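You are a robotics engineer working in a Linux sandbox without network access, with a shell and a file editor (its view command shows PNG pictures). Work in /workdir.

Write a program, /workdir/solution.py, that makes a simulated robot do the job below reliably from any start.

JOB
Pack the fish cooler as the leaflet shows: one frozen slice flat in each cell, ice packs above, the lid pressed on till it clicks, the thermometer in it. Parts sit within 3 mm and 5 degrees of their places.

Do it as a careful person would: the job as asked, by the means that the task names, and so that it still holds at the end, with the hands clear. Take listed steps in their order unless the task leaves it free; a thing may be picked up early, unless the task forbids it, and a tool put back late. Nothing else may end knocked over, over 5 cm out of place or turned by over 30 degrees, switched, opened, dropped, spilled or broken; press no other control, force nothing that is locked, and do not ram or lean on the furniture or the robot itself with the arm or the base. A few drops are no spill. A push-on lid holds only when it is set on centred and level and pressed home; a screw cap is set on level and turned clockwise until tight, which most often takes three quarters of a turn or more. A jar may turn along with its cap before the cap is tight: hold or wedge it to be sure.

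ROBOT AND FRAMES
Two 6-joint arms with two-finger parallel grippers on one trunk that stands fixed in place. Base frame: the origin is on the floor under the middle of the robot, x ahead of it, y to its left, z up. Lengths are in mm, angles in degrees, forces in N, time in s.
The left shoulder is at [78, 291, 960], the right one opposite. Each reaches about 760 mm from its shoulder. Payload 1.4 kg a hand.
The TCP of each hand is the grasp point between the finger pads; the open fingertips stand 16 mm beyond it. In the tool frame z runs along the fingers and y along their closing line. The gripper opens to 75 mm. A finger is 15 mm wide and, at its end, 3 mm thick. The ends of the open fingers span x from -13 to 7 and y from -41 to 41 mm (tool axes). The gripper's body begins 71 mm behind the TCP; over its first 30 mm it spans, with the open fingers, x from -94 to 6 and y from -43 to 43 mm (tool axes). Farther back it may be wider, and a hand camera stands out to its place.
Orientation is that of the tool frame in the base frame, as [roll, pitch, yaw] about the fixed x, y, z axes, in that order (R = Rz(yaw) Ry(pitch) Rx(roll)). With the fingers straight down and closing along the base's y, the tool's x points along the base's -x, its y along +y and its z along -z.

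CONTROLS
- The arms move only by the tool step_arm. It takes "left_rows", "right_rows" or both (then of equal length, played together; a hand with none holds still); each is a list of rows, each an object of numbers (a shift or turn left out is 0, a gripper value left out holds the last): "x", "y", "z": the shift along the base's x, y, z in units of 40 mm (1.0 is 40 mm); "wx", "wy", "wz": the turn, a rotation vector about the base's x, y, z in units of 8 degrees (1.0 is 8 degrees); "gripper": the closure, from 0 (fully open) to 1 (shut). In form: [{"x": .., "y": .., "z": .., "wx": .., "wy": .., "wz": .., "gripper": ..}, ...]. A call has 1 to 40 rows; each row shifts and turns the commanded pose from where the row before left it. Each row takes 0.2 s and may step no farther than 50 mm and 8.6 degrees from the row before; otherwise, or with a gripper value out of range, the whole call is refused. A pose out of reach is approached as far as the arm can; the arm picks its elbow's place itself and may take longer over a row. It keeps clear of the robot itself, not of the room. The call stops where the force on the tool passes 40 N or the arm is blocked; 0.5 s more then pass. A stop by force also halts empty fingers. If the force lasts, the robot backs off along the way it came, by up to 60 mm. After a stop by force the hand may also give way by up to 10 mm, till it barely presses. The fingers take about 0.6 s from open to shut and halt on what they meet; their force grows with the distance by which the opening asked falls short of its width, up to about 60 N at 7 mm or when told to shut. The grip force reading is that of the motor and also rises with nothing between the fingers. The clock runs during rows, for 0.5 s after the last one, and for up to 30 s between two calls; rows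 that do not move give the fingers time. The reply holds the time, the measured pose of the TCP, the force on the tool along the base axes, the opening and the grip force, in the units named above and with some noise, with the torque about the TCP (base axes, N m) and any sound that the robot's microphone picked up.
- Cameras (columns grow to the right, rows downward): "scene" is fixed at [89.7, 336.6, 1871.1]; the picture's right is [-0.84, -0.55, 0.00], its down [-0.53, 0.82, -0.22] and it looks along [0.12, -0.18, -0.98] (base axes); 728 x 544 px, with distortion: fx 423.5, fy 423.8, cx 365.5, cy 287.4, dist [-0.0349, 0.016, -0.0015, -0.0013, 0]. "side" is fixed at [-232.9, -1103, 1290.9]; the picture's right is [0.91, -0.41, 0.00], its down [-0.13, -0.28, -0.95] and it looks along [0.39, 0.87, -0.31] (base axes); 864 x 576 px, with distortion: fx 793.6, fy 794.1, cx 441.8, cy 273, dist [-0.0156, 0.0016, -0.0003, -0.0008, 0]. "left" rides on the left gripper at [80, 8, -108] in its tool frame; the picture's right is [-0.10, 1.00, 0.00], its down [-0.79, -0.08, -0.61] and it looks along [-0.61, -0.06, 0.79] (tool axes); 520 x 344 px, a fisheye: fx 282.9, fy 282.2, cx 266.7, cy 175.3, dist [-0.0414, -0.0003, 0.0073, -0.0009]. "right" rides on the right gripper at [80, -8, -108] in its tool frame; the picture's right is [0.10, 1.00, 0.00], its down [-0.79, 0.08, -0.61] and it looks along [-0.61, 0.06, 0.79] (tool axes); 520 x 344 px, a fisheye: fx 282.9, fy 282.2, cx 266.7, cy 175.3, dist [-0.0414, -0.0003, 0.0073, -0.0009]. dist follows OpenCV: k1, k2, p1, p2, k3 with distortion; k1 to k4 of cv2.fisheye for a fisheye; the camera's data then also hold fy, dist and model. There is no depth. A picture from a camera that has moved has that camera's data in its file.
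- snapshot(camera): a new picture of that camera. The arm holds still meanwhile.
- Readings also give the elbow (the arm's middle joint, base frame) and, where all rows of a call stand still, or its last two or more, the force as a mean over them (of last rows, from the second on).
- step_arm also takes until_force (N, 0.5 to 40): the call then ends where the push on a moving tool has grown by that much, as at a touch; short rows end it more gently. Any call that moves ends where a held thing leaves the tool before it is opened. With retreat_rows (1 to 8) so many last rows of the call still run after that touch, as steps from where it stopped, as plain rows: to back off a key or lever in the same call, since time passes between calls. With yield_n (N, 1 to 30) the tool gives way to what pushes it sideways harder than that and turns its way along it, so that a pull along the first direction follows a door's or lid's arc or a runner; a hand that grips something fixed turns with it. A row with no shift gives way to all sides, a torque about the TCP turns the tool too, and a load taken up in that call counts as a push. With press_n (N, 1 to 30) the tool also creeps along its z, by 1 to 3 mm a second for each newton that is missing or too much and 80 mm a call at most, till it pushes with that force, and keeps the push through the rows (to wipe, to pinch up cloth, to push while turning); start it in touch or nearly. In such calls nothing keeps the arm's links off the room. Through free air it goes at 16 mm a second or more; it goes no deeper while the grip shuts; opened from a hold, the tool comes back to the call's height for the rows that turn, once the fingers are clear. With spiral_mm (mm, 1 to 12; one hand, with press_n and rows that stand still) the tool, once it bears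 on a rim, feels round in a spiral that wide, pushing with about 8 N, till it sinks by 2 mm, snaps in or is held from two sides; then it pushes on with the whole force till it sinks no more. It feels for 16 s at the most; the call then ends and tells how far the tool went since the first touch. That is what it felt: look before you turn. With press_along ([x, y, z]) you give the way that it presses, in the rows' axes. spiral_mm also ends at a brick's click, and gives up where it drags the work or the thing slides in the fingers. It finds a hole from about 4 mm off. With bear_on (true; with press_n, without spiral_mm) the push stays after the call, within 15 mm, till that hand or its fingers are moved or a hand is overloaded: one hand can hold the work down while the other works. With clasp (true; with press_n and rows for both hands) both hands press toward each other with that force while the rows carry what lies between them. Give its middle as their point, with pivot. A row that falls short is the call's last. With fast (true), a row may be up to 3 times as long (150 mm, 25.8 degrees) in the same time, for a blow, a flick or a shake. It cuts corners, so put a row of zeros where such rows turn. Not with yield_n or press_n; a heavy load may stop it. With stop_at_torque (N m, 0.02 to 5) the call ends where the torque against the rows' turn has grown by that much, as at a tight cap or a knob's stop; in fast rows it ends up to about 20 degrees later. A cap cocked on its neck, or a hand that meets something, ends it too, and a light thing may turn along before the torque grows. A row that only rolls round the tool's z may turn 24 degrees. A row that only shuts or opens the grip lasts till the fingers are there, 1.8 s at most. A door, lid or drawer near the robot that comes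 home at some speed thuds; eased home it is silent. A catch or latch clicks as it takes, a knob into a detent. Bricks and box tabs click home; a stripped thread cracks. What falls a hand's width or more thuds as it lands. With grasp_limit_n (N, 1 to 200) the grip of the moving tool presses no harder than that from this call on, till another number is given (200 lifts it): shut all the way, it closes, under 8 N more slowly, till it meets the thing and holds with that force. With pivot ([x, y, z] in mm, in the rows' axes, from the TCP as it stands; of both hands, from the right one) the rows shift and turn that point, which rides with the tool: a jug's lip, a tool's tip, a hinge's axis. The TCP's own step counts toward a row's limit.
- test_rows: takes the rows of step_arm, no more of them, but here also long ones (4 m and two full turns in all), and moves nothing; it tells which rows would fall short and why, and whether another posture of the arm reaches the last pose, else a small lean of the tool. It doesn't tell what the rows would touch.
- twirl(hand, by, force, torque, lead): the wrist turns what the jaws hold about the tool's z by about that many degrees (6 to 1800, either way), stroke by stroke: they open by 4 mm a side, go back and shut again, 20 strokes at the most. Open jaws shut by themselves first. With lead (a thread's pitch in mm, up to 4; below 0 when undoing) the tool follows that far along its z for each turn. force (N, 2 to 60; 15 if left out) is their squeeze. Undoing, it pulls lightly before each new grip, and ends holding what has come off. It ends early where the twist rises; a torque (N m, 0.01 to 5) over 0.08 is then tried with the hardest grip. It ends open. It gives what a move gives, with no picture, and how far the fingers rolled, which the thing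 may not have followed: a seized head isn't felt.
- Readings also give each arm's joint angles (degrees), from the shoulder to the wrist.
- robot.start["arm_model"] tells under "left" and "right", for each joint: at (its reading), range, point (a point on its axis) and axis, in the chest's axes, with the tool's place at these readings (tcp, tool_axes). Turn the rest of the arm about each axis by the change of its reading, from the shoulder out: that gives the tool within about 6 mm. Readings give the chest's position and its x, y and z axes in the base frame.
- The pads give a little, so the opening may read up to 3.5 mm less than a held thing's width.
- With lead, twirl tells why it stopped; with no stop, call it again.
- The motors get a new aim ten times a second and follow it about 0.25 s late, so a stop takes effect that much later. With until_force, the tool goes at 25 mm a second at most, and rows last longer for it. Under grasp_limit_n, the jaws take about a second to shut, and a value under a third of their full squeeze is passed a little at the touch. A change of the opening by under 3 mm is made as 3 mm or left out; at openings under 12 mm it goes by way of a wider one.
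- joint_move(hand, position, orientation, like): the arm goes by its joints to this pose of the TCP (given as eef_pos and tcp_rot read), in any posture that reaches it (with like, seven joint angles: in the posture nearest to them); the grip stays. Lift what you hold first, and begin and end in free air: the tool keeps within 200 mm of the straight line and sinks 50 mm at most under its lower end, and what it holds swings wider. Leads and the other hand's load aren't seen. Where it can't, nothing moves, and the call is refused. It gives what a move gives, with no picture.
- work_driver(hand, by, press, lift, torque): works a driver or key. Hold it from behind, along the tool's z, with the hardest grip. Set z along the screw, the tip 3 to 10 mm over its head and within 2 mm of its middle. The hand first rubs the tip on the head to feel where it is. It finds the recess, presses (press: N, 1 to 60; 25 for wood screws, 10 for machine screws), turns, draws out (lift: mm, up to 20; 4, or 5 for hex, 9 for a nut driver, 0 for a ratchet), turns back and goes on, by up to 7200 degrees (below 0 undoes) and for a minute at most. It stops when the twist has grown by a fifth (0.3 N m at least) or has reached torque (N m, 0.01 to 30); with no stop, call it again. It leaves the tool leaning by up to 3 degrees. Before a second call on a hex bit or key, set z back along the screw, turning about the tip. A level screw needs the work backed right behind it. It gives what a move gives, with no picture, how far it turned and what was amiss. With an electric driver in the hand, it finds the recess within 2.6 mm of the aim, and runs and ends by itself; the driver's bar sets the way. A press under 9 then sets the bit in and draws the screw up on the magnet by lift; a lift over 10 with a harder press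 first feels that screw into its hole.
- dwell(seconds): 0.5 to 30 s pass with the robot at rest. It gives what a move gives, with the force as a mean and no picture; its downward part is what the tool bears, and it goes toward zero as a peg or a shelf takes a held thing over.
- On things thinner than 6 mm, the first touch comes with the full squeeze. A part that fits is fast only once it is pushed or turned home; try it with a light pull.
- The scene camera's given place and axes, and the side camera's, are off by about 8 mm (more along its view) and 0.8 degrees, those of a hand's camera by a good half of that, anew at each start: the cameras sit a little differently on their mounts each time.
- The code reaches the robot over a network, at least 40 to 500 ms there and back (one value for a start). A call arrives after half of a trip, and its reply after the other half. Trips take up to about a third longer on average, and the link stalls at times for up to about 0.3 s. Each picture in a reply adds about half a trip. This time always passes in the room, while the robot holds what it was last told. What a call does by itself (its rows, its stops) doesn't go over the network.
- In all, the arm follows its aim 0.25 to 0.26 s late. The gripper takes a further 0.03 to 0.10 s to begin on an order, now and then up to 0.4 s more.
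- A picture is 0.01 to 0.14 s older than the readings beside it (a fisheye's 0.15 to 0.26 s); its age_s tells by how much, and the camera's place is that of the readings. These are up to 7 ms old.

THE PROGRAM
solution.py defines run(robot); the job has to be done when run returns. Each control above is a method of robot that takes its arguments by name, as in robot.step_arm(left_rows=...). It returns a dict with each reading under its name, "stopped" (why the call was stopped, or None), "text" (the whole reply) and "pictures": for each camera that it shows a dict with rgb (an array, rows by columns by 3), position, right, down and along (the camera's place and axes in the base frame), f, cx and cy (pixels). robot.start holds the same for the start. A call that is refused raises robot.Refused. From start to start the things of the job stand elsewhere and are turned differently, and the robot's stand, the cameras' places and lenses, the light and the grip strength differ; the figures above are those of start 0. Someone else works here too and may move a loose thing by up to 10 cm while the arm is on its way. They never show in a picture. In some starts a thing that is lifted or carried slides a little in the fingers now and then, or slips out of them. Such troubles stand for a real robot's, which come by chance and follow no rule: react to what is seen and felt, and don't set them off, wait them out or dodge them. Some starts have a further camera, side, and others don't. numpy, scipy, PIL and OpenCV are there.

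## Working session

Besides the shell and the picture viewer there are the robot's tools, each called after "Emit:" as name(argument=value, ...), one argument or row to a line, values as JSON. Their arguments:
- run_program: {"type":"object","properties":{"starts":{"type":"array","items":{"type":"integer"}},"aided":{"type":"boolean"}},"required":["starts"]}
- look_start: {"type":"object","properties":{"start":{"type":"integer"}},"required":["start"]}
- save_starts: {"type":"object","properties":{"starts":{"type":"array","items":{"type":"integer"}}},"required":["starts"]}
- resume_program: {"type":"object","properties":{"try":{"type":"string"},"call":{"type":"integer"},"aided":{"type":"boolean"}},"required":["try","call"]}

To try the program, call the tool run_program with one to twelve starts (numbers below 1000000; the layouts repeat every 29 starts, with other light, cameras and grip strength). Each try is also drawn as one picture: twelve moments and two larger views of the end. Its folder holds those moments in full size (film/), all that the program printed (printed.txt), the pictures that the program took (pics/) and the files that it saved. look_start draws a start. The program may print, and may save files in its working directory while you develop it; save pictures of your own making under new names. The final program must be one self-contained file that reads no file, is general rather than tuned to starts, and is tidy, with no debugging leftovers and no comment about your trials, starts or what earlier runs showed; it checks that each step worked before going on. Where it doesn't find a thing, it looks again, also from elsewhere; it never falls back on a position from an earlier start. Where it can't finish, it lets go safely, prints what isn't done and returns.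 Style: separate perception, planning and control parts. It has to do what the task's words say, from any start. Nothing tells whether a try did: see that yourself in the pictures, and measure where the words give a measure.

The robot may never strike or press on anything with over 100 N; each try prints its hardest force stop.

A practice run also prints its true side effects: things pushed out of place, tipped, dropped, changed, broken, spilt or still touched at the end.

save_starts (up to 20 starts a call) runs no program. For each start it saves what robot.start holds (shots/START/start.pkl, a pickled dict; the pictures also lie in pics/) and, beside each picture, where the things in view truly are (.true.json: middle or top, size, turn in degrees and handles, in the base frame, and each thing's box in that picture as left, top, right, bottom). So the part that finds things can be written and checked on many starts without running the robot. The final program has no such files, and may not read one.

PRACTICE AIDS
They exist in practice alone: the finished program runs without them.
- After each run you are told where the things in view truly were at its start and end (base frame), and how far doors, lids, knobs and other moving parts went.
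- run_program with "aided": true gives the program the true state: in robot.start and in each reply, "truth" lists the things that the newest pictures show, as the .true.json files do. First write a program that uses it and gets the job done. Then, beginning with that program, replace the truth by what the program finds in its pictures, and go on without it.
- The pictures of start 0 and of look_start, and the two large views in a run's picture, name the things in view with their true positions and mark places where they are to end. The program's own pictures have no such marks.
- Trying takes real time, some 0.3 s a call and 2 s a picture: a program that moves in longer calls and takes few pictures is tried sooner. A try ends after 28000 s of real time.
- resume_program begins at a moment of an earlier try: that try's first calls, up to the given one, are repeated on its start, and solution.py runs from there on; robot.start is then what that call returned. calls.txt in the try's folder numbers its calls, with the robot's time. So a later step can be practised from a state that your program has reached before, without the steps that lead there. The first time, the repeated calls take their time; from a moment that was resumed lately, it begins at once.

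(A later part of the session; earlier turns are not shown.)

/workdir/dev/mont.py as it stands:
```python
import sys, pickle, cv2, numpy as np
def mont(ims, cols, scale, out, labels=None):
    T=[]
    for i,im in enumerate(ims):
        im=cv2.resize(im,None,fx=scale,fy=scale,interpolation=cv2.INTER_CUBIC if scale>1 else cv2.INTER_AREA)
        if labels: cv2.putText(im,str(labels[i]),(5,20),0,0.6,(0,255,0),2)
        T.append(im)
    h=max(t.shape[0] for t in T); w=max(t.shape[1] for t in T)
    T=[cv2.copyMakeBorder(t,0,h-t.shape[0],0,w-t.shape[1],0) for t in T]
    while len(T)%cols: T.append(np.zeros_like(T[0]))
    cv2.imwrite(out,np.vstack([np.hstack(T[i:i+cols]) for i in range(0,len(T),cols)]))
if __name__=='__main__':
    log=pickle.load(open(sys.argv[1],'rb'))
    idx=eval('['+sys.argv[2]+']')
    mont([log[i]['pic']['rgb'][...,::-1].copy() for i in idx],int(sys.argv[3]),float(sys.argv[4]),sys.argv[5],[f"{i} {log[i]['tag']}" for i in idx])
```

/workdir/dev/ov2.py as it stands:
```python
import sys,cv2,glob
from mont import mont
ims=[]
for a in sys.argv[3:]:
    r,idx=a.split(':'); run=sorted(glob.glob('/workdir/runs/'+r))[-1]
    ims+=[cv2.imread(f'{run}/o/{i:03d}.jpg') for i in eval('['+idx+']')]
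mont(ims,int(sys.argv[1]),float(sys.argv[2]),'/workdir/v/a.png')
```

```bash
cd /workdir; ls runs/017_start0; for s in 0; do grep -E "MOVE|SEAT|SETBACK|PRESS|SLIDE|!!" runs/017_start$s/log.txt | cut -c1-210; done
```

```text
calls.txt
film
film.png
log.txt
main_copy.py
mot.pkl
o
pics
printed.txt
raw
solution.py
state_137.pkl
state_184.pkl
state_187.pkl
state_219.pkl
state_259.pkl
state_288.pkl
state_325.pkl
state_342.pkl
state_385.pkl
state_432.pkl
state_45.pkl
state_461.pkl
state_498.pkl
state_501.pkl
state_545.pkl
state_588.pkl
state_676.pkl
state_679.pkl
state_716.pkl
state_719.pkl
state_831.pkl
state_88.pkl
state_91.pkl
[45/136s] MOVE None
[45/136s] MOVE long divider left tilt 0 cost 2.0 (308.1 466.2 744.0 y90.8 l0.0) -> (0.0 0.0 12.0 y180.0 l0.0) seat 0
[86/208s]    PRESS 25 clicks 0 (417.4 220.3 776.7 y90.5 l180.0) -> (417.4 220.1 777.0 y90.5 l179.7)
[91/216s]   SEAT long divider [0. 0.] [ 0.1 -0.1  0.  -0.  -0.   0. ] truth [1. 0. 0. 0.]
[91/216s] MOVE cross divider left tilt 0 cost 1.5 (272.8 510.5 744.0 y90.7 l0.0) -> (-38.5 0.0 12.0 y-90.0 l0.0) seat 0
[135/293s]    PRESS 25 clicks 0 (401.6 126.8 793.1 y-179.7 l178.8) -> (401.0 126.5 793.5 y-179.7 l178.8)
[140/301s]   SEAT cross divider [-38.5   0. ] [-0.3 -0.   0.  -0.   0.   0.2] truth [ 0.  -0.5  0.   0. ]
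[140/301s] MOVE cross divider left tilt 0 cost 1.5 (232.9 511.0 744.0 y90.9 l0.0) -> (38.5 0.0 12.0 y-90.0 l0.0) seat 1
[182/373s]    PRESS 25 clicks 0 (399.6 203.3 791.6 y-179.9 l178.8) -> (399.4 203.6 791.4 y-179.8 l179.0)
[187/380s]   SEAT cross divider [38.5  0. ] [ 0.1 -0.1 -0.  -0.   0.  -0.1] truth [ 1.  -0.5  0.   0. ]
[187/380s] MOVE slice left tilt 10 cost 0.3 (334.7 -47.8 744.0 y176.0 l0.0) -> (-76.7 -37.6 12.0 y90.0 l0.0) seat 0
[222/438s]   SEAT slice [-76.7 -37.6] [ 0.5 -1.9  0.  -0.   0.  -0.8] truth [ 0.6 -2.7  0.  -1. ]
[222/438s] MOVE slice left tilt 15 cost 0.8 (342.3 -140.4 744.0 y9.9 l0.0) -> (0.0 -37.6 12.0 y-90.0 l0.0) seat 2
[262/502s]   SEAT slice [  0.  -37.6] [ 2.1  0.7 -0.  -0.   0.  -1.3] truth [ 2.6  0.   0.  -1. ]
[264/505s]   SEAT slice [  0.  -37.6] [ 2.1  0.7 -0.  -0.   0.  -1. ] truth [ 2.6  0.   0.  -1. ]
[264/505s] SLIDE slice 2
[291/548s]   SEAT slice [  0.  -37.6] [ 0.1  0.9  0.1 -0.   0.  -0.1] truth [0.6 1.  0.  0. ]
[291/548s] MOVE slice left tilt 0 cost 2.3 (251.8 -54.8 744.0 y12.8 l0.0) -> (0.0 37.6 12.0 y-90.0 l0.0) seat 3
[328/608s]   SEAT slice [ 0.  37.6] [ 1.  -0.9  0.  -0.   0.   0.2] truth [ 1.4 -1.   0.   0. ]
[328/608s] MOVE slice left tilt 4 cost 3.0 (259.2 -147.6 744.0 y-1.1 l0.0) -> (76.7 37.6 12.0 y-90.0 l0.0) seat 5
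[341/632s]    !! stopped in row 4 (left hand): the held thing left the tool; the commanded pose is now the measured one ['stopped in row 4 (left hand): the held thing left the tool; the commanded pose is now th
[342/634s] SETBACK the left hand was stopped (stopped in row 4 (left hand): the held thing left the tool; the commanded pose is now the measured one)
[345/645s] MOVE slice left tilt 4 cost 2.7 (257.6 -152.1 744.0 y-175.9 l0.0) -> (76.7 37.6 12.0 y90.0 l0.0) seat 5
[388/722s]   SEAT slice [76.7 37.6] [ 1.   0.4  0.  -0.   0.   0.7] truth [0.4 0.7 0.  1. ]
[388/722s] MOVE slice right tilt 20 cost 1.0 (350.4 -232.9 744.0 y1.4 l0.0) -> (-76.7 37.6 12.0 y-90.0 l0.0) seat 1
[435/799s]   SEAT slice [-76.7  37.6] [ 0.2  0.3  0.1 -0.   0.1  0.1] truth [-0.6 -0.7  0.   0. ]
[435/799s] MOVE slice right tilt 0 cost 3.0 (259.9 -262.2 744.0 y29.6 l0.0) -> (299.1 -136.9 744.0 y40.0 l0.0) seat None
[461/847s] MOVE slice left tilt 10 cost 1.8 (299.1 -136.9 744.0 y40.0 l0.0) -> (76.7 -37.6 12.0 y90.0 l0.0) seat 4
[501/921s]   SEAT slice [ 76.7 -37.6] [ 0.2  0.3  0.  -0.   0.   0.1] truth [-0.4  0.7  0.   0. ]
[501/921s] MOVE ice pack left tilt 15 cost 0.2 (464.7 -37.0 744.0 y4.8 l0.0) -> (0.0 0.0 36.0 y-90.0 l0.0) seat 1
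[548/994s]   SEAT ice pack [0. 0.] [-1.2 -0.6  0.2  0.  -0.   0.1] truth [-1. -1.  0.  0.]
[548/994s] MOVE ice pack left tilt 38 cost 2.8 (472.5 -129.0 744.0 y4.9 l0.0) -> (76.7 0.0 36.0 y-90.0 l0.0) seat 2
[591/1065s]   SEAT ice pack [76.7  0. ] [-1.1  0.1 -0.4 -0.  -0.   1.1] truth [0.3 0.7 0.  1. ]
[591/1065s] MOVE ice pack right tilt 30 cost 1.8 (480.1 -221.8 744.0 y5.1 l0.0) -> (-76.7 0.0 36.0 y-90.0 l0.0) seat 0
[639/1144s] SETBACK the ice pack does not go down into its place
[679/1203s]   SEAT ice pack [-76.7   0. ] [-0.1 -0.  -0.2 -0.   0.  -0.7] truth [ 0.7  0.3  0.  -1. ]
[679/1203s] MOVE lid left tilt 8 cost 0.3 (441.0 465.7 744.0 y91.0 l0.0) -> (0.0 0.0 60.0 y0.0 l0.0) seat 0
[714/1266s]    PRESS 12 clicks 0 (418.7 223.2 836.6 y179.0 l171.8) -> (418.6 222.9 836.1 y179.0 l171.7)
[715/1267s]    !! None ['heard: snap']
[719/1276s] MOVE thermometer left tilt 0 cost 0.8 (255.7 373.6 745.9 y-52.0 l0.1) -> (0.0 0.0 59.3 y-143.0 l0.0) seat 0
[755/1334s]    PRESS 30 clicks 1 (421.4 170.6 846.1 y90.2 l179.3) -> (421.2 170.9 845.9 y90.1 l178.7)
[755/1334s] SETBACK the thermometer does not go down into its place
[775/1363s]    PRESS 30 clicks 1 (421.1 172.1 846.1 y90.0 l179.4) -> (421.3 172.7 846.0 y90.0 l179.6)
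[775/1363s] SETBACK the thermometer does not go down into its place
[799/1399s]    PRESS 30 clicks 1 (420.2 172.5 846.3 y89.9 l179.6) -> (420.5 173.7 845.9 y89.9 l179.4)
[799/1399s] SETBACK the thermometer does not go down into its place
[819/1428s]    PRESS 30 clicks 1 (420.4 171.5 845.8 y89.9 l179.6) -> (420.9 171.6 845.8 y89.9 l179.3)
[819/1428s] SETBACK the thermometer does not go down into its place
[831/1448s] MOVE thermometer left tilt 8 cost 1.3 (257.2 371.8 743.5 y-51.0 l0.1) -> (0.0 0.0 59.3 y-143.0 l0.0) seat 0
[862/1501s]    PRESS 30 clicks 1 (418.6 166.1 846.3 y-122.0 l171.4) -> (418.9 165.2 846.1 y-122.4 l171.6)
[862/1501s] SETBACK the thermometer does not go down into its place
[880/1527s]    PRESS 30 clicks 1 (420.2 165.6 846.0 y-121.9 l171.4) -> (420.6 165.6 846.3 y-121.9 l171.6)
[880/1527s] SETBACK the thermometer does not go down into its place
```

View /workdir/runs/017_start0/film.png

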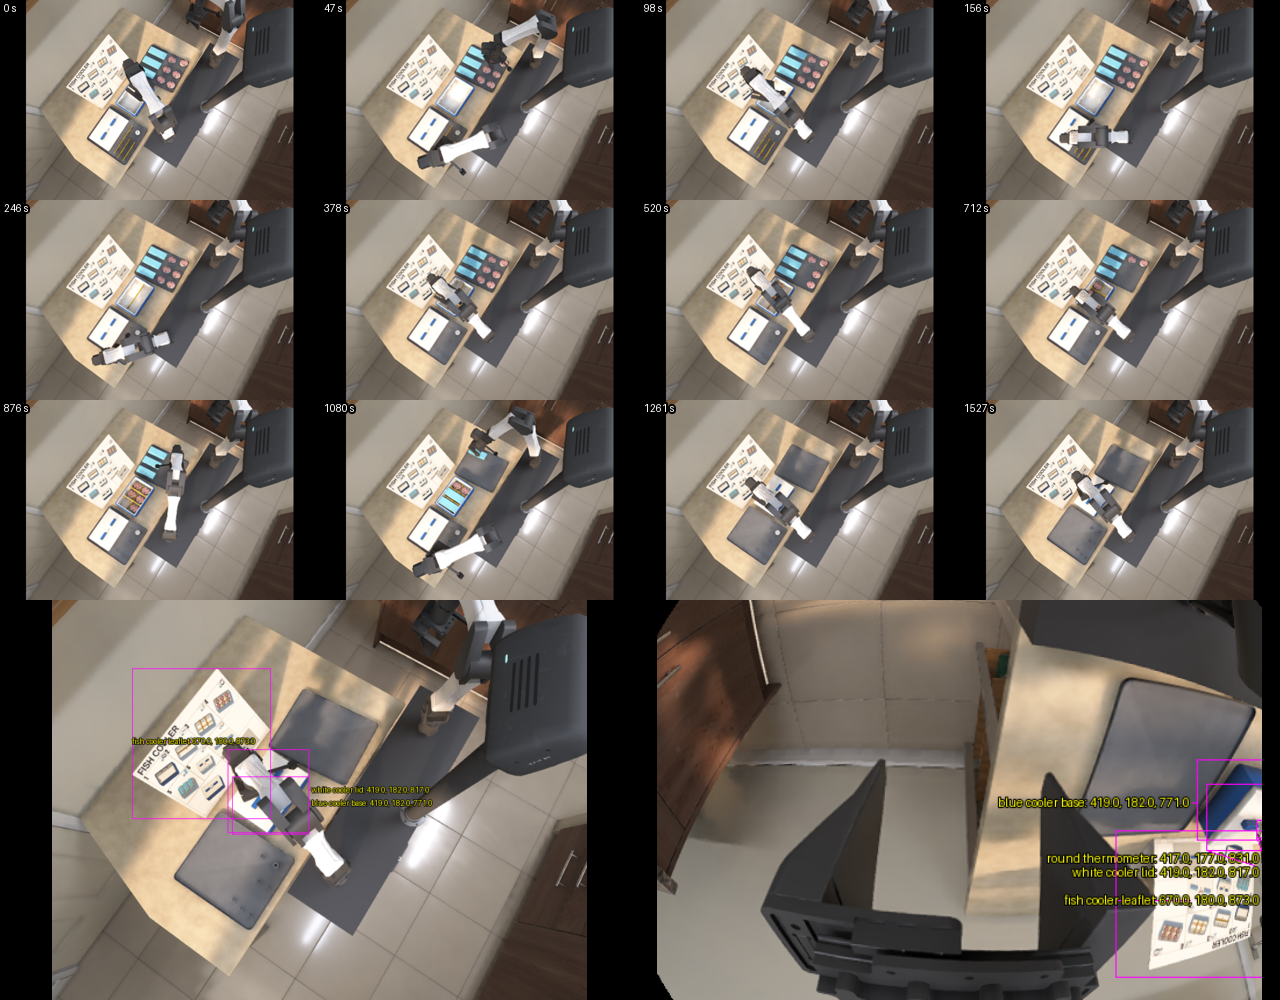

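```bash
cd /workdir; awk -F'[[/]' '$2>=679 && $2<=800' runs/017_start0/log.txt | cut -c1-200
```

```text
[679/1203s] PIC 92 right examine
[679/1203s]    refit base m168/176/182 s0.7 (417.6 166.4 741.6 y88.9 l0.6) d[-1.3  0.3 -0.6  0.1  0.   0.1]
[679/1203s]    refit ice pack m72/72/86 s0.7 (416.6 89.6 777.3 y178.2 l0.6) d[-0.1 -0.  -0.2 -0.   0.  -0.7]
[679/1203s]   SEAT ice pack [-76.7   0. ] [-0.1 -0.  -0.2 -0.   0.  -0.7] truth [ 0.7  0.3  0.  -1. ]
[679/1203s] STATE 679 lid
[679/1203s] MOVE lid left tilt 8 cost 0.3 (441.0 465.7 744.0 y91.0 l0.0) -> (0.0 0.0 60.0 y0.0 l0.0) seat 0
[681/1211s]    grip 72 -> 71.7 0.1
[683/1215s] PIC 93 left take_hold
[683/1215s]    refit lid m92/92/92 s0.7 (440.1 465.9 744.6 y90.5 l0.2) d[ 0.3  0.8  0.6  0.1 -0.2 -0.4]
[687/1222s]    settle 3 [ 0.4 -0.3  0.9 -0.  -0.1 -0.1] lag -2.6 
[688/1222s] PIC 94 left take_hold
[688/1222s]    refit lid m92/92/92 s0.7 (439.9 466.9 744.6 y90.7 l0.3) d[ 1.   0.2 -0.   0.  -0.2  0.2]
[690/1226s]    settle 2 [-0.3 -0.4 -1.9 -0.   0.1  0.1] lag 0.9 
[694/1231s]    lower 4 [ 1.   0.4  1.1 -0.2 -0.3  0. ] lag -1.3 [-2.5, -2.8, 1.1]
[696/1234s]    settle 2 [ 0.5  0.5  0.9  0.1 -0.   0.1] lag -2.8 
[697/1236s]    grip 0 -> 56.5 41.8
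[700/1244s] PIC 95 left place
[700/1244s]    load m84/84/92 s1.2 [ 0.5  0.3 -0.5  0.7 -0.3  0.1]
[700/1244s]    refit base m85/85/182 s0.9 (417.4 167.2 740.6 y89.1 l0.8) d[ 0.8  0.2 -1.   0.2  0.1  0.3]
[702/1249s]    lower 1 [-0.  -0.3  0.3 -0.1  0.  -0.1] lag -4.9 [-4.7, 0.3, -1.5]
[702/1249s]    settle 0 [-0.  -0.3  0.3 -0.1  0.  -0.1] lag -4.9 
[703/1249s] PIC 96 left place
[703/1249s]    load m84/84/92 s0.6 [ 0.2  0.2  0.1  0.2 -0.   0. ]
[704/1251s]    settle 1 [-0.2 -0.2 -0.8 -0.1 -0.2 -0.1] lag -4.3 
[711/1261s]    lower 7 [-0.  -0.3 -0.5  0.1  0.   0.1] lag 0.9 [-0.5, -0.9, 3.6]
[712/1263s]       p (418.6 223.2 836.1 y179.0 l171.7) lag 8.5 [-0.9, 0.0, 6.6]
[713/1264s]       p (418.8 223.5 835.0 y179.0 l171.7) lag 15.4 [-1.2, 0.8, 12.1]
[714/1266s]    PRESS 12 clicks 0 (418.7 223.2 836.6 y179.0 l171.8) -> (418.6 222.9 836.1 y179.0 l171.7)
[715/1267s]    !! None ['heard: snap']
[715/1267s]    grip 72 -> 71.5 0.1
[716/1270s] STATE 716 lid
[717/1272s]    grip 30 -> 29.5 0.1
[719/1276s] PIC 97 left close
[719/1276s]    refit lid m92/92/92 s1.3 (419.1 168.6 801.5 y88.7 l0.4) d[ 1.5 -0.8  0.9 -0.4 -0.  -0.4]
[719/1276s] STATE 719 thermometer
[719/1276s] MOVE thermometer left tilt 0 cost 0.8 (255.7 373.6 745.9 y-52.0 l0.1) -> (0.0 0.0 59.3 y-143.0 l0.0) seat 0
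[720/1278s]    grip 52 -> 51.4 0.0
[722/1282s] PIC 98 left take_hold
[722/1282s]    refit thermometer m32/32/32 s0.8 (256.6 372.9 744.8 y-51.0 l0.1) d[ 1.1  0.3 -1.2  0.   0.   1. ]
[726/1289s]    settle 3 [ 0.8  0.6  0.   0.   0.  -0.3] lag -3.4 
[727/1289s] PIC 99 left take_hold
[727/1289s]    refit thermometer m32/32/32 s1.0 (257.2 371.8 743.5 y-51.0 l0.1) d[ 1.2 -0.2 -1.3  0.   0.  -0. ]
[730/1294s]    settle 3 [-0.4  0.2  0.1  0.1  0.1  0.1] lag -2.4 
[733/1298s]    lower 3 [-1.  -0.3 -0.6 -0.  -0.  -0. ] lag -2.3 [0.5, 0.6, 0.7]
[735/1301s]    settle 2 [ 0.4 -0.1  1.   0.1  0.1 -0.1] lag -3.7 
[736/1304s]    grip 0 -> 34.8 23.1
[739/1310s] PIC 100 left place
[739/1310s]    load m21/21/32 s1.0 [ 0.5 -0.6  0.7  0.5  0.7 -1. ]
[739/1310s]    refit closed cooler m91/91/92 s1.8 (418.9 169.0 743.1 y88.9 l0.2) d[0.3 0.2 2.5 0.2 0.  0.2]
[741/1314s]    lower 1 [-0.7  0.6 -0.1 -0.   0.2  0. ] lag -2.8 [-2.9, 1.3, 0.2]
[741/1314s]    settle 0 [-0.7  0.6 -0.1 -0.   0.2  0. ] lag -2.8 
[742/1314s] PIC 101 left place
[742/1314s]    load m21/21/32 s0.1 [-0.   0.   0.1  0.  -0.   0. ]
[742/1314s]    refit closed cooler m67/67/92 s1.2 (420.0 170.5 744.4 y89.0 l0.3) d[ 1.5 -1.1  1.3  0.  -0.1  0.1]
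[744/1318s]    settle 2 [ 0.3 -0.4  0.5  0.1 -0.2  0. ] lag -2.5 
[750/1326s]    lower 6 [ -0.9  -0.2 -10.8   0.    0.3  -0.2] lag 7.2 [2.5, -2.6, 7.6]
[751/1328s]       p (421.1 170.5 845.5 y90.2 l179.1) lag 14.7 [0.2, -1.5, 9.9]
[752/1329s]       p (421.3 170.3 845.1 y90.1 l179.1) lag 22.2 [-0.2, -2.1, 13.5]
[753/1331s]       p (421.2 170.4 844.2 y90.1 l178.9) lag 29.4 [0.1, -2.3, 17.5]
[754/1332s]       p (421.3 170.3 843.4 y90.1 l178.7) lag 36.6 [-1.2, -2.1, 22.0]
[755/1334s]    PRESS 30 clicks 1 (421.4 170.6 846.1 y90.2 l179.3) -> (421.2 170.9 845.9 y90.1 l178.7)
[755/1334s] SETBACK the thermometer does not go down into its place
[757/1336s] PIC 102 left place
[757/1336s]    load m21/21/32 s0.1 [-0.1  0.   0.1  0.   0.1  0. ]
[757/1336s]    refit closed cooler m90/90/92 s0.5 (418.4 169.8 744.7 y89.0 l0.3) d[-0.7  1.6  0.3  0.  -0.  -0. ]
[760/1342s]    lower 2 [-1.2  0.3  0.5  0.   0.3 -0.1] lag -1.0 [-1.0, -0.8, 0.2]
[761/1343s]    settle 1 [-0.5 -0.4  1.5 -0.1  0.   0.3] lag -2.4 
[762/1343s] PIC 103 left place
[762/1343s]    load m21/21/32 s0.1 [ 0.   0.   0.1 -0.  -0.1 -0. ]
[762/1343s]    refit closed cooler m68/68/92 s1.6 (420.1 172.7 745.9 y89.0 l0.4) d[ 2.9 -1.6  1.2  0.  -0.1 -0. ]
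[764/1347s]    settle 2 [ 0.2 -0.1  1.1  0.1 -0.2 -0.1] lag -4.6 
[771/1357s]    lower 7 [-0.4  0.2 -9.4 -0.   0.1  0. ] lag 8.3 [1.8, -0.8, 6.8]
[772/1359s]       p (421.4 172.4 845.4 y90.1 l179.9) lag 15.5 [-3.0, -0.9, 11.7]
[773/1360s]       p (421.4 172.3 845.0 y90.1 l179.8) lag 23.1 [1.2, -1.8, 15.0]
[774/1362s]       p (421.4 172.4 843.9 y90.0 l179.6) lag 30.1 [0.2, -1.7, 17.0]
[775/1363s]    PRESS 30 clicks 1 (421.1 172.1 846.1 y90.0 l179.4) -> (421.3 172.7 846.0 y90.0 l179.6)
[775/1363s] SETBACK the thermometer does not go down into its place
[777/1366s] PIC 104 left place
[777/1366s]    load m21/21/32 s0.1 [-0.1  0.   0.   0.1  0.1  0. ]
[777/1366s]    refit closed cooler m89/89/92 s0.8 (418.0 170.7 745.6 y89.1 l0.4) d[-2.1  2.1 -0.3  0.  -0.   0.1]
[780/1371s]    lower 2 [-0.6 -0.4  2.  -0.1 -0.1 -0.1] lag -1.9 [-1.5, 0.8, 0.2]
[780/1371s]    settle 0 [-0.6 -0.4  2.  -0.1 -0.1 -0.1] lag -1.9 
[781/1371s] PIC 105 left place
[781/1371s]    load m21/21/32 s0.1 [ 0.   0.   0.1 -0.  -0.1 -0. ]
[781/1371s]    refit closed cooler m68/68/92 s1.6 (419.9 173.6 746.6 y89.0 l0.5) d[ 3.  -1.8  1.   0.1 -0.1 -0.1]
[787/1381s]    settle 6 [-0.2 -0.1  0.1 -0.   0.  -0.1] lag -3.9 
[794/1391s]    lower 7 [ 0.3  0.5 -8.9 -0.1  0.2  0.1] lag 7.6 [4.2, -2.1, 6.5]
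[795/1393s]       p (420.5 173.2 845.5 y90.0 l179.6) lag 14.8 [-0.8, 0.1, 10.4]
[796/1394s]       p (420.6 173.5 844.7 y90.0 l179.9) lag 22.0 [-1.1, -1.4, 15.0]
[797/1396s]       p (420.8 173.6 844.0 y90.0 l179.5) lag 29.3 [-0.1, -2.7, 17.7]
[798/1397s]       p (420.8 173.3 843.1 y90.0 l179.0) lag 36.4 [-1.6, -2.6, 20.5]
[799/1399s]    PRESS 30 clicks 1 (420.2 172.5 846.3 y89.9 l179.6) -> (420.5 173.7 845.9 y89.9 l179.4)
[799/1399s] SETBACK the thermometer does not go down into its place
```

```bash
cd /workdir/dev; python3 ov2.py 2 0.9 017_start0:97,100,101,105; for s in 5 28; do echo == $s; awk -F'[[/]' '$2>=680' ../runs/017_start$s/log.txt | sed -n '/MOVE lid/,$p' | grep -vE "settle|STATE" | cut -c1-170; done
```

```text
== 5
[854/1173s] MOVE lid left tilt 30 cost 2.5 (594.2 460.1 744.0 y90.8 l0.0) -> (0.0 0.0 60.0 y0.0 l0.0) seat 0
[855/1174s]    grip 72 -> 71.8 0.0
[857/1178s] PIC 114 left take_hold
[857/1178s]    refit lid m92/92/92 s1.3 (589.6 460.4 744.4 y91.1 l0.2) d[ 0.3  4.5  0.4  0.  -0.2  0.3]
[860/1180s] PIC 115 left take_hold
[860/1180s]    refit lid m92/92/92 s1.3 (590.2 461.9 744.6 y91.3 l0.5) d[ 1.5 -0.5  0.2  0.  -0.3  0.2]
[866/1187s]    lower 4 [ 0.2 -0.2 -0.2  0.  -0.3 -0.1] lag 5.8 [-2.8, -1.1, 0.6]
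[867/1188s]    grip 0 -> 56.6 41.4
[870/1196s] PIC 116 left place
[870/1196s]    load m83/84/92 s1.2 [ 0.4 -0.5 -1.2 -0.8 -0.3  0.1]
[870/1196s]    refit base m79/79/182 s1.7 (501.7 157.3 739.6 y87.5 l0.2) d[ 0.6 -0.2  2.3  0.   0.2  0.1]
[872/1199s]    lower 1 [ 1.4 -1.3  0.7 -0.3 -0.2 -0.1] lag -2.6 [0.4, 1.7, -0.9]
[874/1200s] PIC 117 left place
[874/1200s]    load m84/84/92 s0.5 [ 0.2  0.  -0.   0.4  0.  -0. ]
[886/1213s]    lower 8 [ 0.8  0.4 -0.4  0.1  0.   0.1] lag 5.2 [-2.3, -0.5, 3.9]
[887/1214s]       p (497.6 213.2 835.1 y177.4 l150.5) lag 12.7 [-1.4, 0.9, 7.8]
[888/1215s]    PRESS 12 clicks 0 (497.4 213.1 835.6 y177.5 l150.6) -> (497.5 212.7 835.9 y177.4 l150.5)
[889/1216s]    !! None ['heard: snap']
[889/1216s]    grip 72 -> 71.6 0.2
[891/1220s]    grip 30 -> 29.6 0.2
[893/1222s] PIC 118 left close
[893/1222s]    refit lid m89/92/92 s1.3 (500.2 156.9 801.3 y87.0 l0.2) d[-0.5  1.7  1.7 -0.  -0.  -0.4]
[893/1222s] MOVE thermometer left tilt 16 cost 1.8 (408.5 367.1 745.9 y-52.0 l0.1) -> (0.0 0.0 59.3 y-143.0 l0.0) seat 0
[894/1223s]    grip 52 -> 51.6 0.1
[896/1228s] PIC 119 left take_hold
[896/1228s]    refit thermometer m32/32/32 s1.2 (406.2 364.0 745.0 y-50.0 l0.1) d[ 0.9 -3.7 -0.9  0.1  0.1  2. ]
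[899/1231s] PIC 120 left take_hold
[899/1231s]    refit thermometer m32/32/32 s1.4 (407.7 361.0 744.4 y-50.0 l0.1) d[ 3.3 -0.7 -0.6  0.   0.  -0. ]
[904/1236s]    lower 3 [ 0.9  0.3  1.3 -0.2 -0.2  0.2] lag 5.3 [-4.2, 0.6, 0.3]
[906/1239s]    grip 0 -> 34.8 22.8
[909/1244s] PIC 121 left place
[909/1244s]    load m20/21/32 s1.5 [-1.4  0.7 -1.4  0.4  0.4 -1. ]
[909/1244s]    refit closed cooler m91/91/92 s1.5 (500.9 157.5 741.8 y87.0 l0.1) d[ 0.6 -0.7  2.2  0.1 -0.  -0. ]
[911/1247s]    lower 1 [-0.5  0.3  1.1 -0.   0.1 -0.3] lag 6.0 [0.9, 0.3, 0.3]
[912/1247s] PIC 122 left place
[912/1247s]    load m20/21/32 s0.2 [-0.1  0.   0.   0.1  0.   0. ]
[912/1247s]    refit closed cooler m53/53/92 s1.6 (501.5 156.0 743.9 y86.9 l0.1) d[-1.5 -0.7  2.1  0.  -0.  -0.1]
[924/1260s]    lower 8 [-0.8  0.6 -0.2  0.3  0.2 -0. ] lag 7.0 [-5.0, 0.6, -0.2]
[925/1261s]       p (503.1 156.5 832.4 y87.8 l163.1) lag 10.3 [1.3, -0.1, 2.4]
[926/1262s]       p (503.1 156.3 832.0 y87.9 l163.1) lag 17.9 [3.6, -2.1, 7.2]
[927/1263s]       p (503.2 156.3 831.6 y87.9 l163.1) lag 25.4 [3.5, -1.3, 8.6]
[928/1264s]       p (503.3 156.4 831.1 y87.9 l163.0) lag 32.9 [3.5, -1.1, 11.7]
[929/1265s]    PRESS 30 clicks 1 (502.9 156.8 837.1 y87.9 l163.1) -> (502.9 156.6 832.4 y87.9 l163.1)
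[930/1266s]    grip 42 -> 41.8 0.0
[932/1269s]    grip 75 -> 74.8 0.0
[934/1271s] PIC 123 left examine
[934/1271s]    refit closed cooler m92/92/92 s1.5 (502.6 159.3 745.3 y87.1 l0.2) d[ 3.3 -0.9  1.4 -0.2 -0.2  0.2]
[934/1271s]    refit thermometer m31/32/32 s0.4 (502.1 159.7 804.5 y-54.9 l0.3) d[   0.7   -0.1   -0.1    0.1   -0.1 -179. ]
[934/1271s]   SEAT thermometer [0. 0.] [   0.7   -0.1   -0.1    0.1   -0.1 -179. ] truth [  0.8  -0.6   0.7 -38. ]
[935/1275s] END cpu 53
== 28
```

View /workdir/v/a.png

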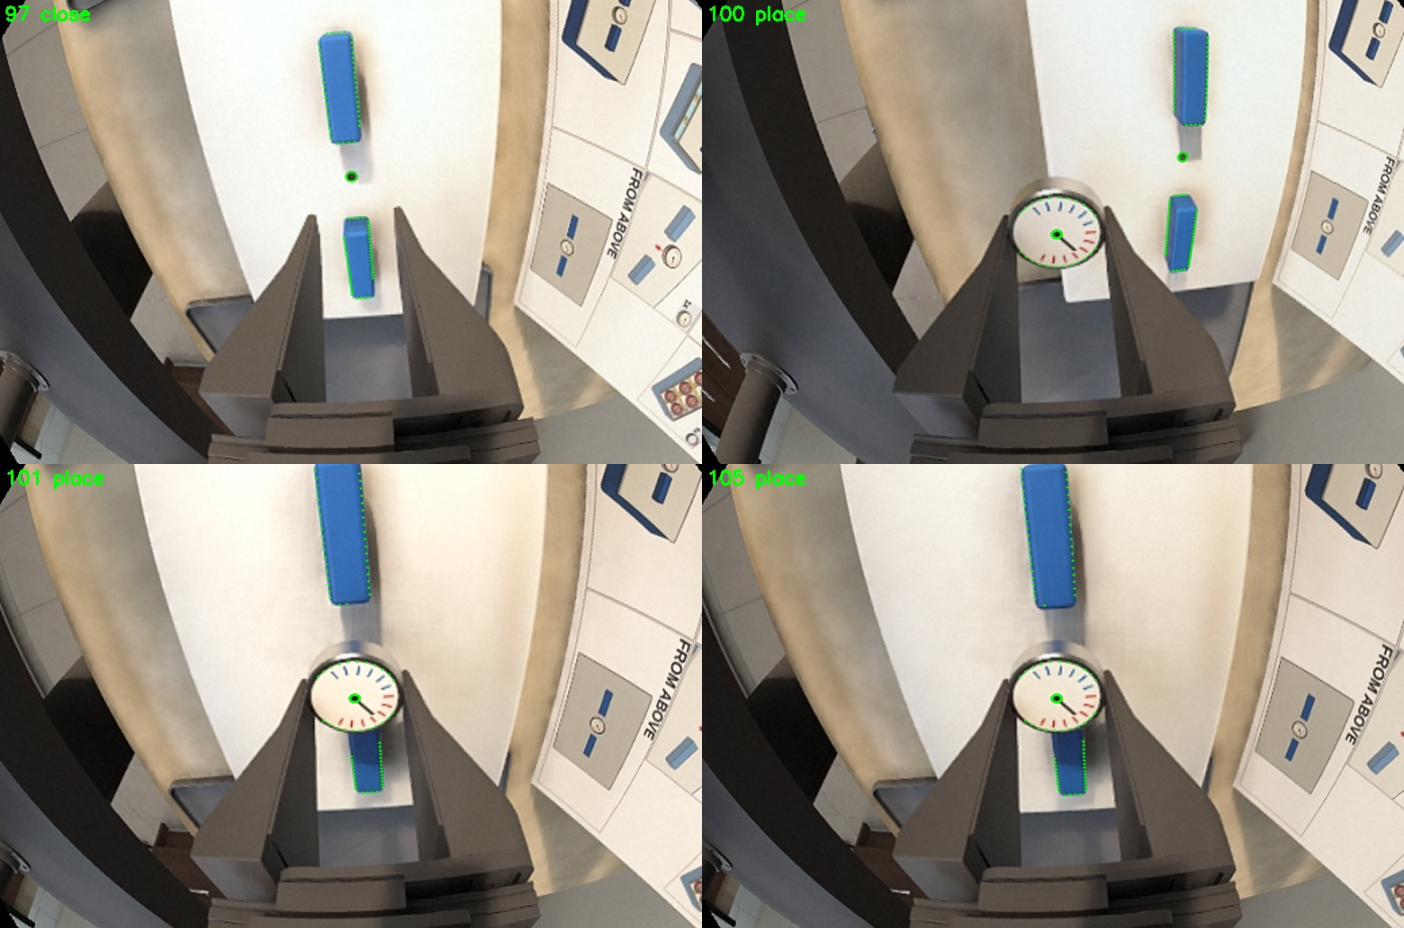

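```bash
cd /workdir/dev; cat w4.py | head -40; cat w5.py; cat u1.py | head -20; sed -n '/MOVE lid/,$p' ../runs/017_start28/log.txt | grep -vE "settle|STATE" | cut -c1-170
```

```text
import sys,glob,pickle
from u1 import *
K={k.name:k for k in KINDS}
def rawview(run,i):
    d=pickle.load(open(glob.glob(f'../runs/{run}*')[0]+f'/raw/{i:03d}.pkl','rb')); m=d['model']
    tool=m.true_pose(stated_pose(d['pic'])@inverse(m.stated_mount)); v=View(d['pic'],tool@m.mount()); v.cover_hand(m.mount(),d['reply'][m.hand+'_grip_width'])
    return d,m,tool,v
if __name__=='__main__':
  run=sys.argv[1]
  for i in eval(sys.argv[2]):
    try: d,m,tool,v=rawview(run,i)
    except (AttributeError,FileNotFoundError): continue
    if not d['load']: continue
    k=K[d['load'][0]]; hp=held_pose(v,k,tool,tool@d["load"][1])
    if hp is None: print(i,'none'); continue
    hp=inverse(tool)@hp; v.cover(apply(inverse(m.mount())@hp,k.corners(1)))
    B=Part(BASE,d['base']); sharpen(v,B); sharpen(v,B)
    e=inverse(B.pose)@tool@hp; tb=truth_of(d['truth'],BASE); tp=truth_of(d['truth'],k)
    if not tb or not tp: print(i,'no truth'); continue
    tb=aligned(tb[0],B.pose); t=min((inverse(tb)@t for t in tp),key=lambda t:norm(t[:3,3]-e[:3,3]))
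    print(i,k.name,'est',e[:3,3],'truth',t[:3,3],'err',e[:3,3]-t[:3,3],'yaw %.1f'%yaw_of(inverse(aligned(t,e))@e),'lean %.1f %.1f'%(lean_of(e),lean_of(B.pose)),'bz %.1f'%B.pose[2,3])
# held part + base at place stations vs truth
import re,os
from w4 import *
import main
last={}
f0=main.fit
def fit(*a,**k):
    r=f0(*a,**k); last['r']=r; return r
main.fit=fit
def pics(run,tags):
    for l in open(glob.glob(f'../runs/{run}*')[0]+'/log.txt'):
        m=re.search(r'PIC (\d+) (left|right) (\w+)',l)
        if m and m[3] in tags: yield int(m[1])
if __name__=='__main__':
  E={}
  for run in sys.argv[2:]:
    for i in pics(run,('place',)):
        d,m,tool,v=rawview(run,i)
        if not d['load']: continue
        k=K[d['load'][0]]
        if k.name[:3] not in sys.argv[1]: continue
        g=tool@d['load'][1]; h=(inverse(d['base'])@g)[2,3]
        if h<58: continue
        hp=held_pose(v,k,tool,g); r1=fit_part(v,k,hp if hp is not None else g,(.1,)*3+(.01,)*3,2)[1]
        ch='none' if hp is None else untwist(inverse(g)@hp)
        hp=inverse(tool)@(g if hp is None else hp); v.cover(apply(inverse(m.mount())@hp,k.corners(1)))
        B=Part(BASE,d['base']); ok=sharpen(v,B); r=last['r']
        e=inverse(B.pose)@tool@hp; tb=truth_of(d['truth'],BASE); tp=truth_of(d['truth'],k)
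        if not tb or not tp: continue
        tb=aligned(tb[0],B.pose); t=min((inverse(tb)@t for t in tp),key=lambda t:norm(t[:3,3]-e[:3,3]))
        err=e[:3,3]-t[:3,3]
        if h<80: E.setdefault(k.name,[]).append(err)
        print(run[-7:],i,k.name[:3],'h%3.0f'%h,'tilt%3.0f'%(180-lean_of(tool)),'err',err,'load %d/%d sc%d'%(r1.matched[0],r1.in_view[0],r1.score[0]),ch,'base',ok,'%d/%d'%(r.matched[0],r.in_view[0]),gap(d['base'],B.pose)[:3])
  for k,e in E.items(): print(k,len(e),'rms',np.sqrt(np.mean(np.square(e),0)).round(2))
import pickle,json,time,sys
from main import *
np.set_printoptions(precision=1,suppress=True,linewidth=200)
def truth_of(T,kind):
    key={'slice':'slice','ice pack':'ice pack'}.get(kind.name,kind.name)
    out=[]
    for t in T:
        if key in t['name']:
            yaw=t['yaw']+(90 if kind in(SLICE,ICE) else 0)
            out.append(level(t['centre'][0],t['centre'][1],t['centre'][2]-kind.size[2]/2,yaw))
    return out
if __name__=='__main__':
  for s in range(int(sys.argv[1]),int(sys.argv[2])):
    st=pickle.load(open(f'../shots/{s}/start.pkl','rb')); T=json.load(open(f'../shots/{s}/pics/000_scene.true.json'))['things']
    v=View(st['pictures']['scene']); t0=time.time(); o=''
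    for kind in KINDS:
        tr=truth_of(T,kind)
        c=detect(v,kind,(150,720,-450,750),3,kind.rests_on,kind.count+2)
        o+=f' |{kind.name[:3]}{len(tr)} '
        for sc,p in c:
[679/1108s] MOVE lid left tilt 8 cost 0.3 (400.4 472.0 744.0 y90.8 l0.0) -> (0.0 0.0 60.0 y0.0 l0.0) seat 0
[681/1117s]    grip 72 -> 71.8 0.2
[683/1120s] PIC 94 left take_hold
[683/1120s]    refit lid m92/92/92 s1.2 (398.0 469.7 743.0 y90.3 l0.1) d[-2.3  2.5 -1.  -0.1 -0.1 -0.5]
[687/1124s] PIC 95 left take_hold
[687/1124s]    refit lid m88/92/92 s0.7 (398.0 470.8 742.5 y90.4 l0.2) d[ 1.1 -0.  -0.5  0.  -0.1  0.1]
[693/1133s]    lower 4 [ 1.   0.1  1.   0.2 -0.1 -0.1] lag 3.5 [-1.7, -0.8, 0.1]
[697/1139s]    grip 0 -> 56.7 40.9
[700/1147s] PIC 96 left place
[700/1147s]    load m83/83/92 s0.9 [ 0.1 -0.3  0.2  0.  -0.4 -0.1]
[700/1147s]    refit base m101/101/182 s1.4 (375.2 145.2 739.2 y94.3 l0.5) d[-0.4 -1.5 -1.1  0.4  0.1 -0.1]
[702/1152s]    lower 1 [-0.1 -1.1  0.2 -0.2 -0.2 -0.2] lag 2.6 [0.1, 0.4, -1.3]
[704/1153s] PIC 97 left place
[704/1153s]    load m83/83/92 s0.2 [ 0.   0.   0.  -0.  -0.1  0. ]
[714/1166s]    lower 9 [-1.2  0.9 -0.8  0.   0.3  0.2] lag 12.0 [-1.8, -0.5, 4.8]
[715/1168s]    PRESS 12 clicks 0 (370.4 200.5 833.3 y-175.8 l172.2) -> (370.4 200.5 834.0 y-175.8 l172.2)
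[716/1169s]    grip 72 -> 71.6 0.0
[718/1174s]    grip 30 -> 30.4 0.1
[720/1178s] PIC 98 left close
[720/1178s]    refit lid m92/92/92 s0.6 (374.9 146.0 799.9 y94.2 l0.5) d[ 0.8  0.9  0.7 -0.1  0.  -0.1]
[725/1185s]    lower 3 [ 0.5 -0.3 -0.1 -0.3 -0.4  0. ] lag 3.4 [0.3, -0.7, 0.4]
[726/1186s]       p (375.2 144.6 831.0 y94.1 l179.2) lag 10.4 [-1.4, 1.0, 3.7]
[727/1188s]       p (375.2 144.5 830.2 y94.1 l179.5) lag 17.6 [1.2, -2.2, 10.2]
[728/1189s]       p (375.6 145.0 830.0 y94.2 l179.5) lag 25.4 [-1.1, -0.2, 12.3]
[729/1190s]       p (375.7 145.0 829.8 y94.3 l179.7) lag 33.1 [0.2, -1.3, 16.9]
[730/1192s]       p (375.7 144.8 828.8 y94.3 l179.5) lag 40.1 [-0.4, -1.4, 20.8]
[731/1193s]    !! None ['heard: snap']
[731/1193s]       p (375.5 144.9 828.1 y94.3 l179.2) lag 47.4 [-2.7, -0.1, 24.6]
[732/1194s]    PRESS 60 clicks 1 (374.8 144.8 832.0 y94.1 l179.1) -> (375.1 144.9 830.1 y94.2 l179.4)
[733/1197s] MOVE thermometer left tilt 0 cost 3.8 (213.3 378.7 746.4 y-51.0 l0.0) -> (0.0 0.0 59.3 y-143.0 l0.0) seat 0
[734/1198s]    grip 52 -> 52.5 0.2
[736/1201s] PIC 99 left take_hold
[736/1201s]    refit thermometer m32/32/32 s0.8 (215.1 377.7 745.5 y-51.0 l0.0) d[ 1.9  0.8 -0.9 -0.   0.  -0. ]
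[739/1205s] PIC 100 left take_hold
[744/1212s]    lower 3 [ 0.8  0.7  1.2  0.1 -0.2  0.2] lag 1.8 [-1.4, 0.1, 0.5]
[748/1218s]    grip 0 -> 34.6 22.9
[751/1224s] PIC 101 left place
[751/1224s]    load m21/21/32 s2.4 [ 2.   0.7  1.3 -0.8  2.1  0. ]
[751/1224s]    refit closed cooler m83/92/92 s0.7 (374.8 144.7 739.0 y94.0 l0.2) d[-1.2  0.1 -0.2 -0.2  0.1 -0.2]
[755/1230s]    lower 3 [-1.2  1.  -0.5  0.1  0.2 -0. ] lag 3.9 [0.0, 0.6, 0.0]
[757/1232s] PIC 102 left place
[757/1232s]    load m21/21/32 s0.6 [-0.1 -0.1 -0.5 -0.3  0.8  0. ]
[757/1232s]    refit closed cooler m62/62/92 s1.2 (375.7 145.1 740.7 y94.1 l0.2) d[ 0.3 -0.9  1.7  0.   0.   0.1]
[768/1246s]    lower 8 [-1.8  0.4 -0.2  0.4  0.4  0. ] lag 5.6 [0.7, -0.9, 2.2]
[769/1248s]       p (376.8 145.6 831.0 y154.1 l176.2) lag 11.7 [1.4, -1.4, 5.1]
[770/1249s]       p (376.8 145.4 830.5 y154.1 l176.1) lag 19.2 [0.6, -1.4, 9.0]
[771/1250s]       p (376.8 144.9 830.1 y154.1 l176.1) lag 26.8 [0.6, -0.1, 13.1]
[772/1252s]       p (377.0 144.9 829.6 y154.0 l176.1) lag 34.3 [0.1, 0.4, 15.6]
[773/1253s]    PRESS 30 clicks 1 (376.5 145.6 832.9 y154.1 l176.2) -> (376.8 144.7 830.8 y153.9 l176.1)
[774/1255s]    grip 42 -> 41.6 0.2
[776/1258s]    grip 75 -> 74.5 0.0
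[778/1260s] PIC 103 left examine
[778/1260s]    refit closed cooler m89/92/92 s0.7 (374.9 144.3 741.3 y93.9 l0.4) d[-0.7  0.8  0.6 -0.2  0.  -0.1]
[778/1260s]    refit thermometer m32/32/32 s0.3 (375.1 144.8 800.6 y-51.1 l0.3) d[ -0.   -0.6  -0.1  -0.   -0.  178. ]
[778/1260s]   SEAT thermometer [0. 0.] [ -0.   -0.6  -0.1  -0.   -0.  178. ] truth [  0.8  -0.7  -0.3 -39. ]
[779/1265s] END cpu 50
```

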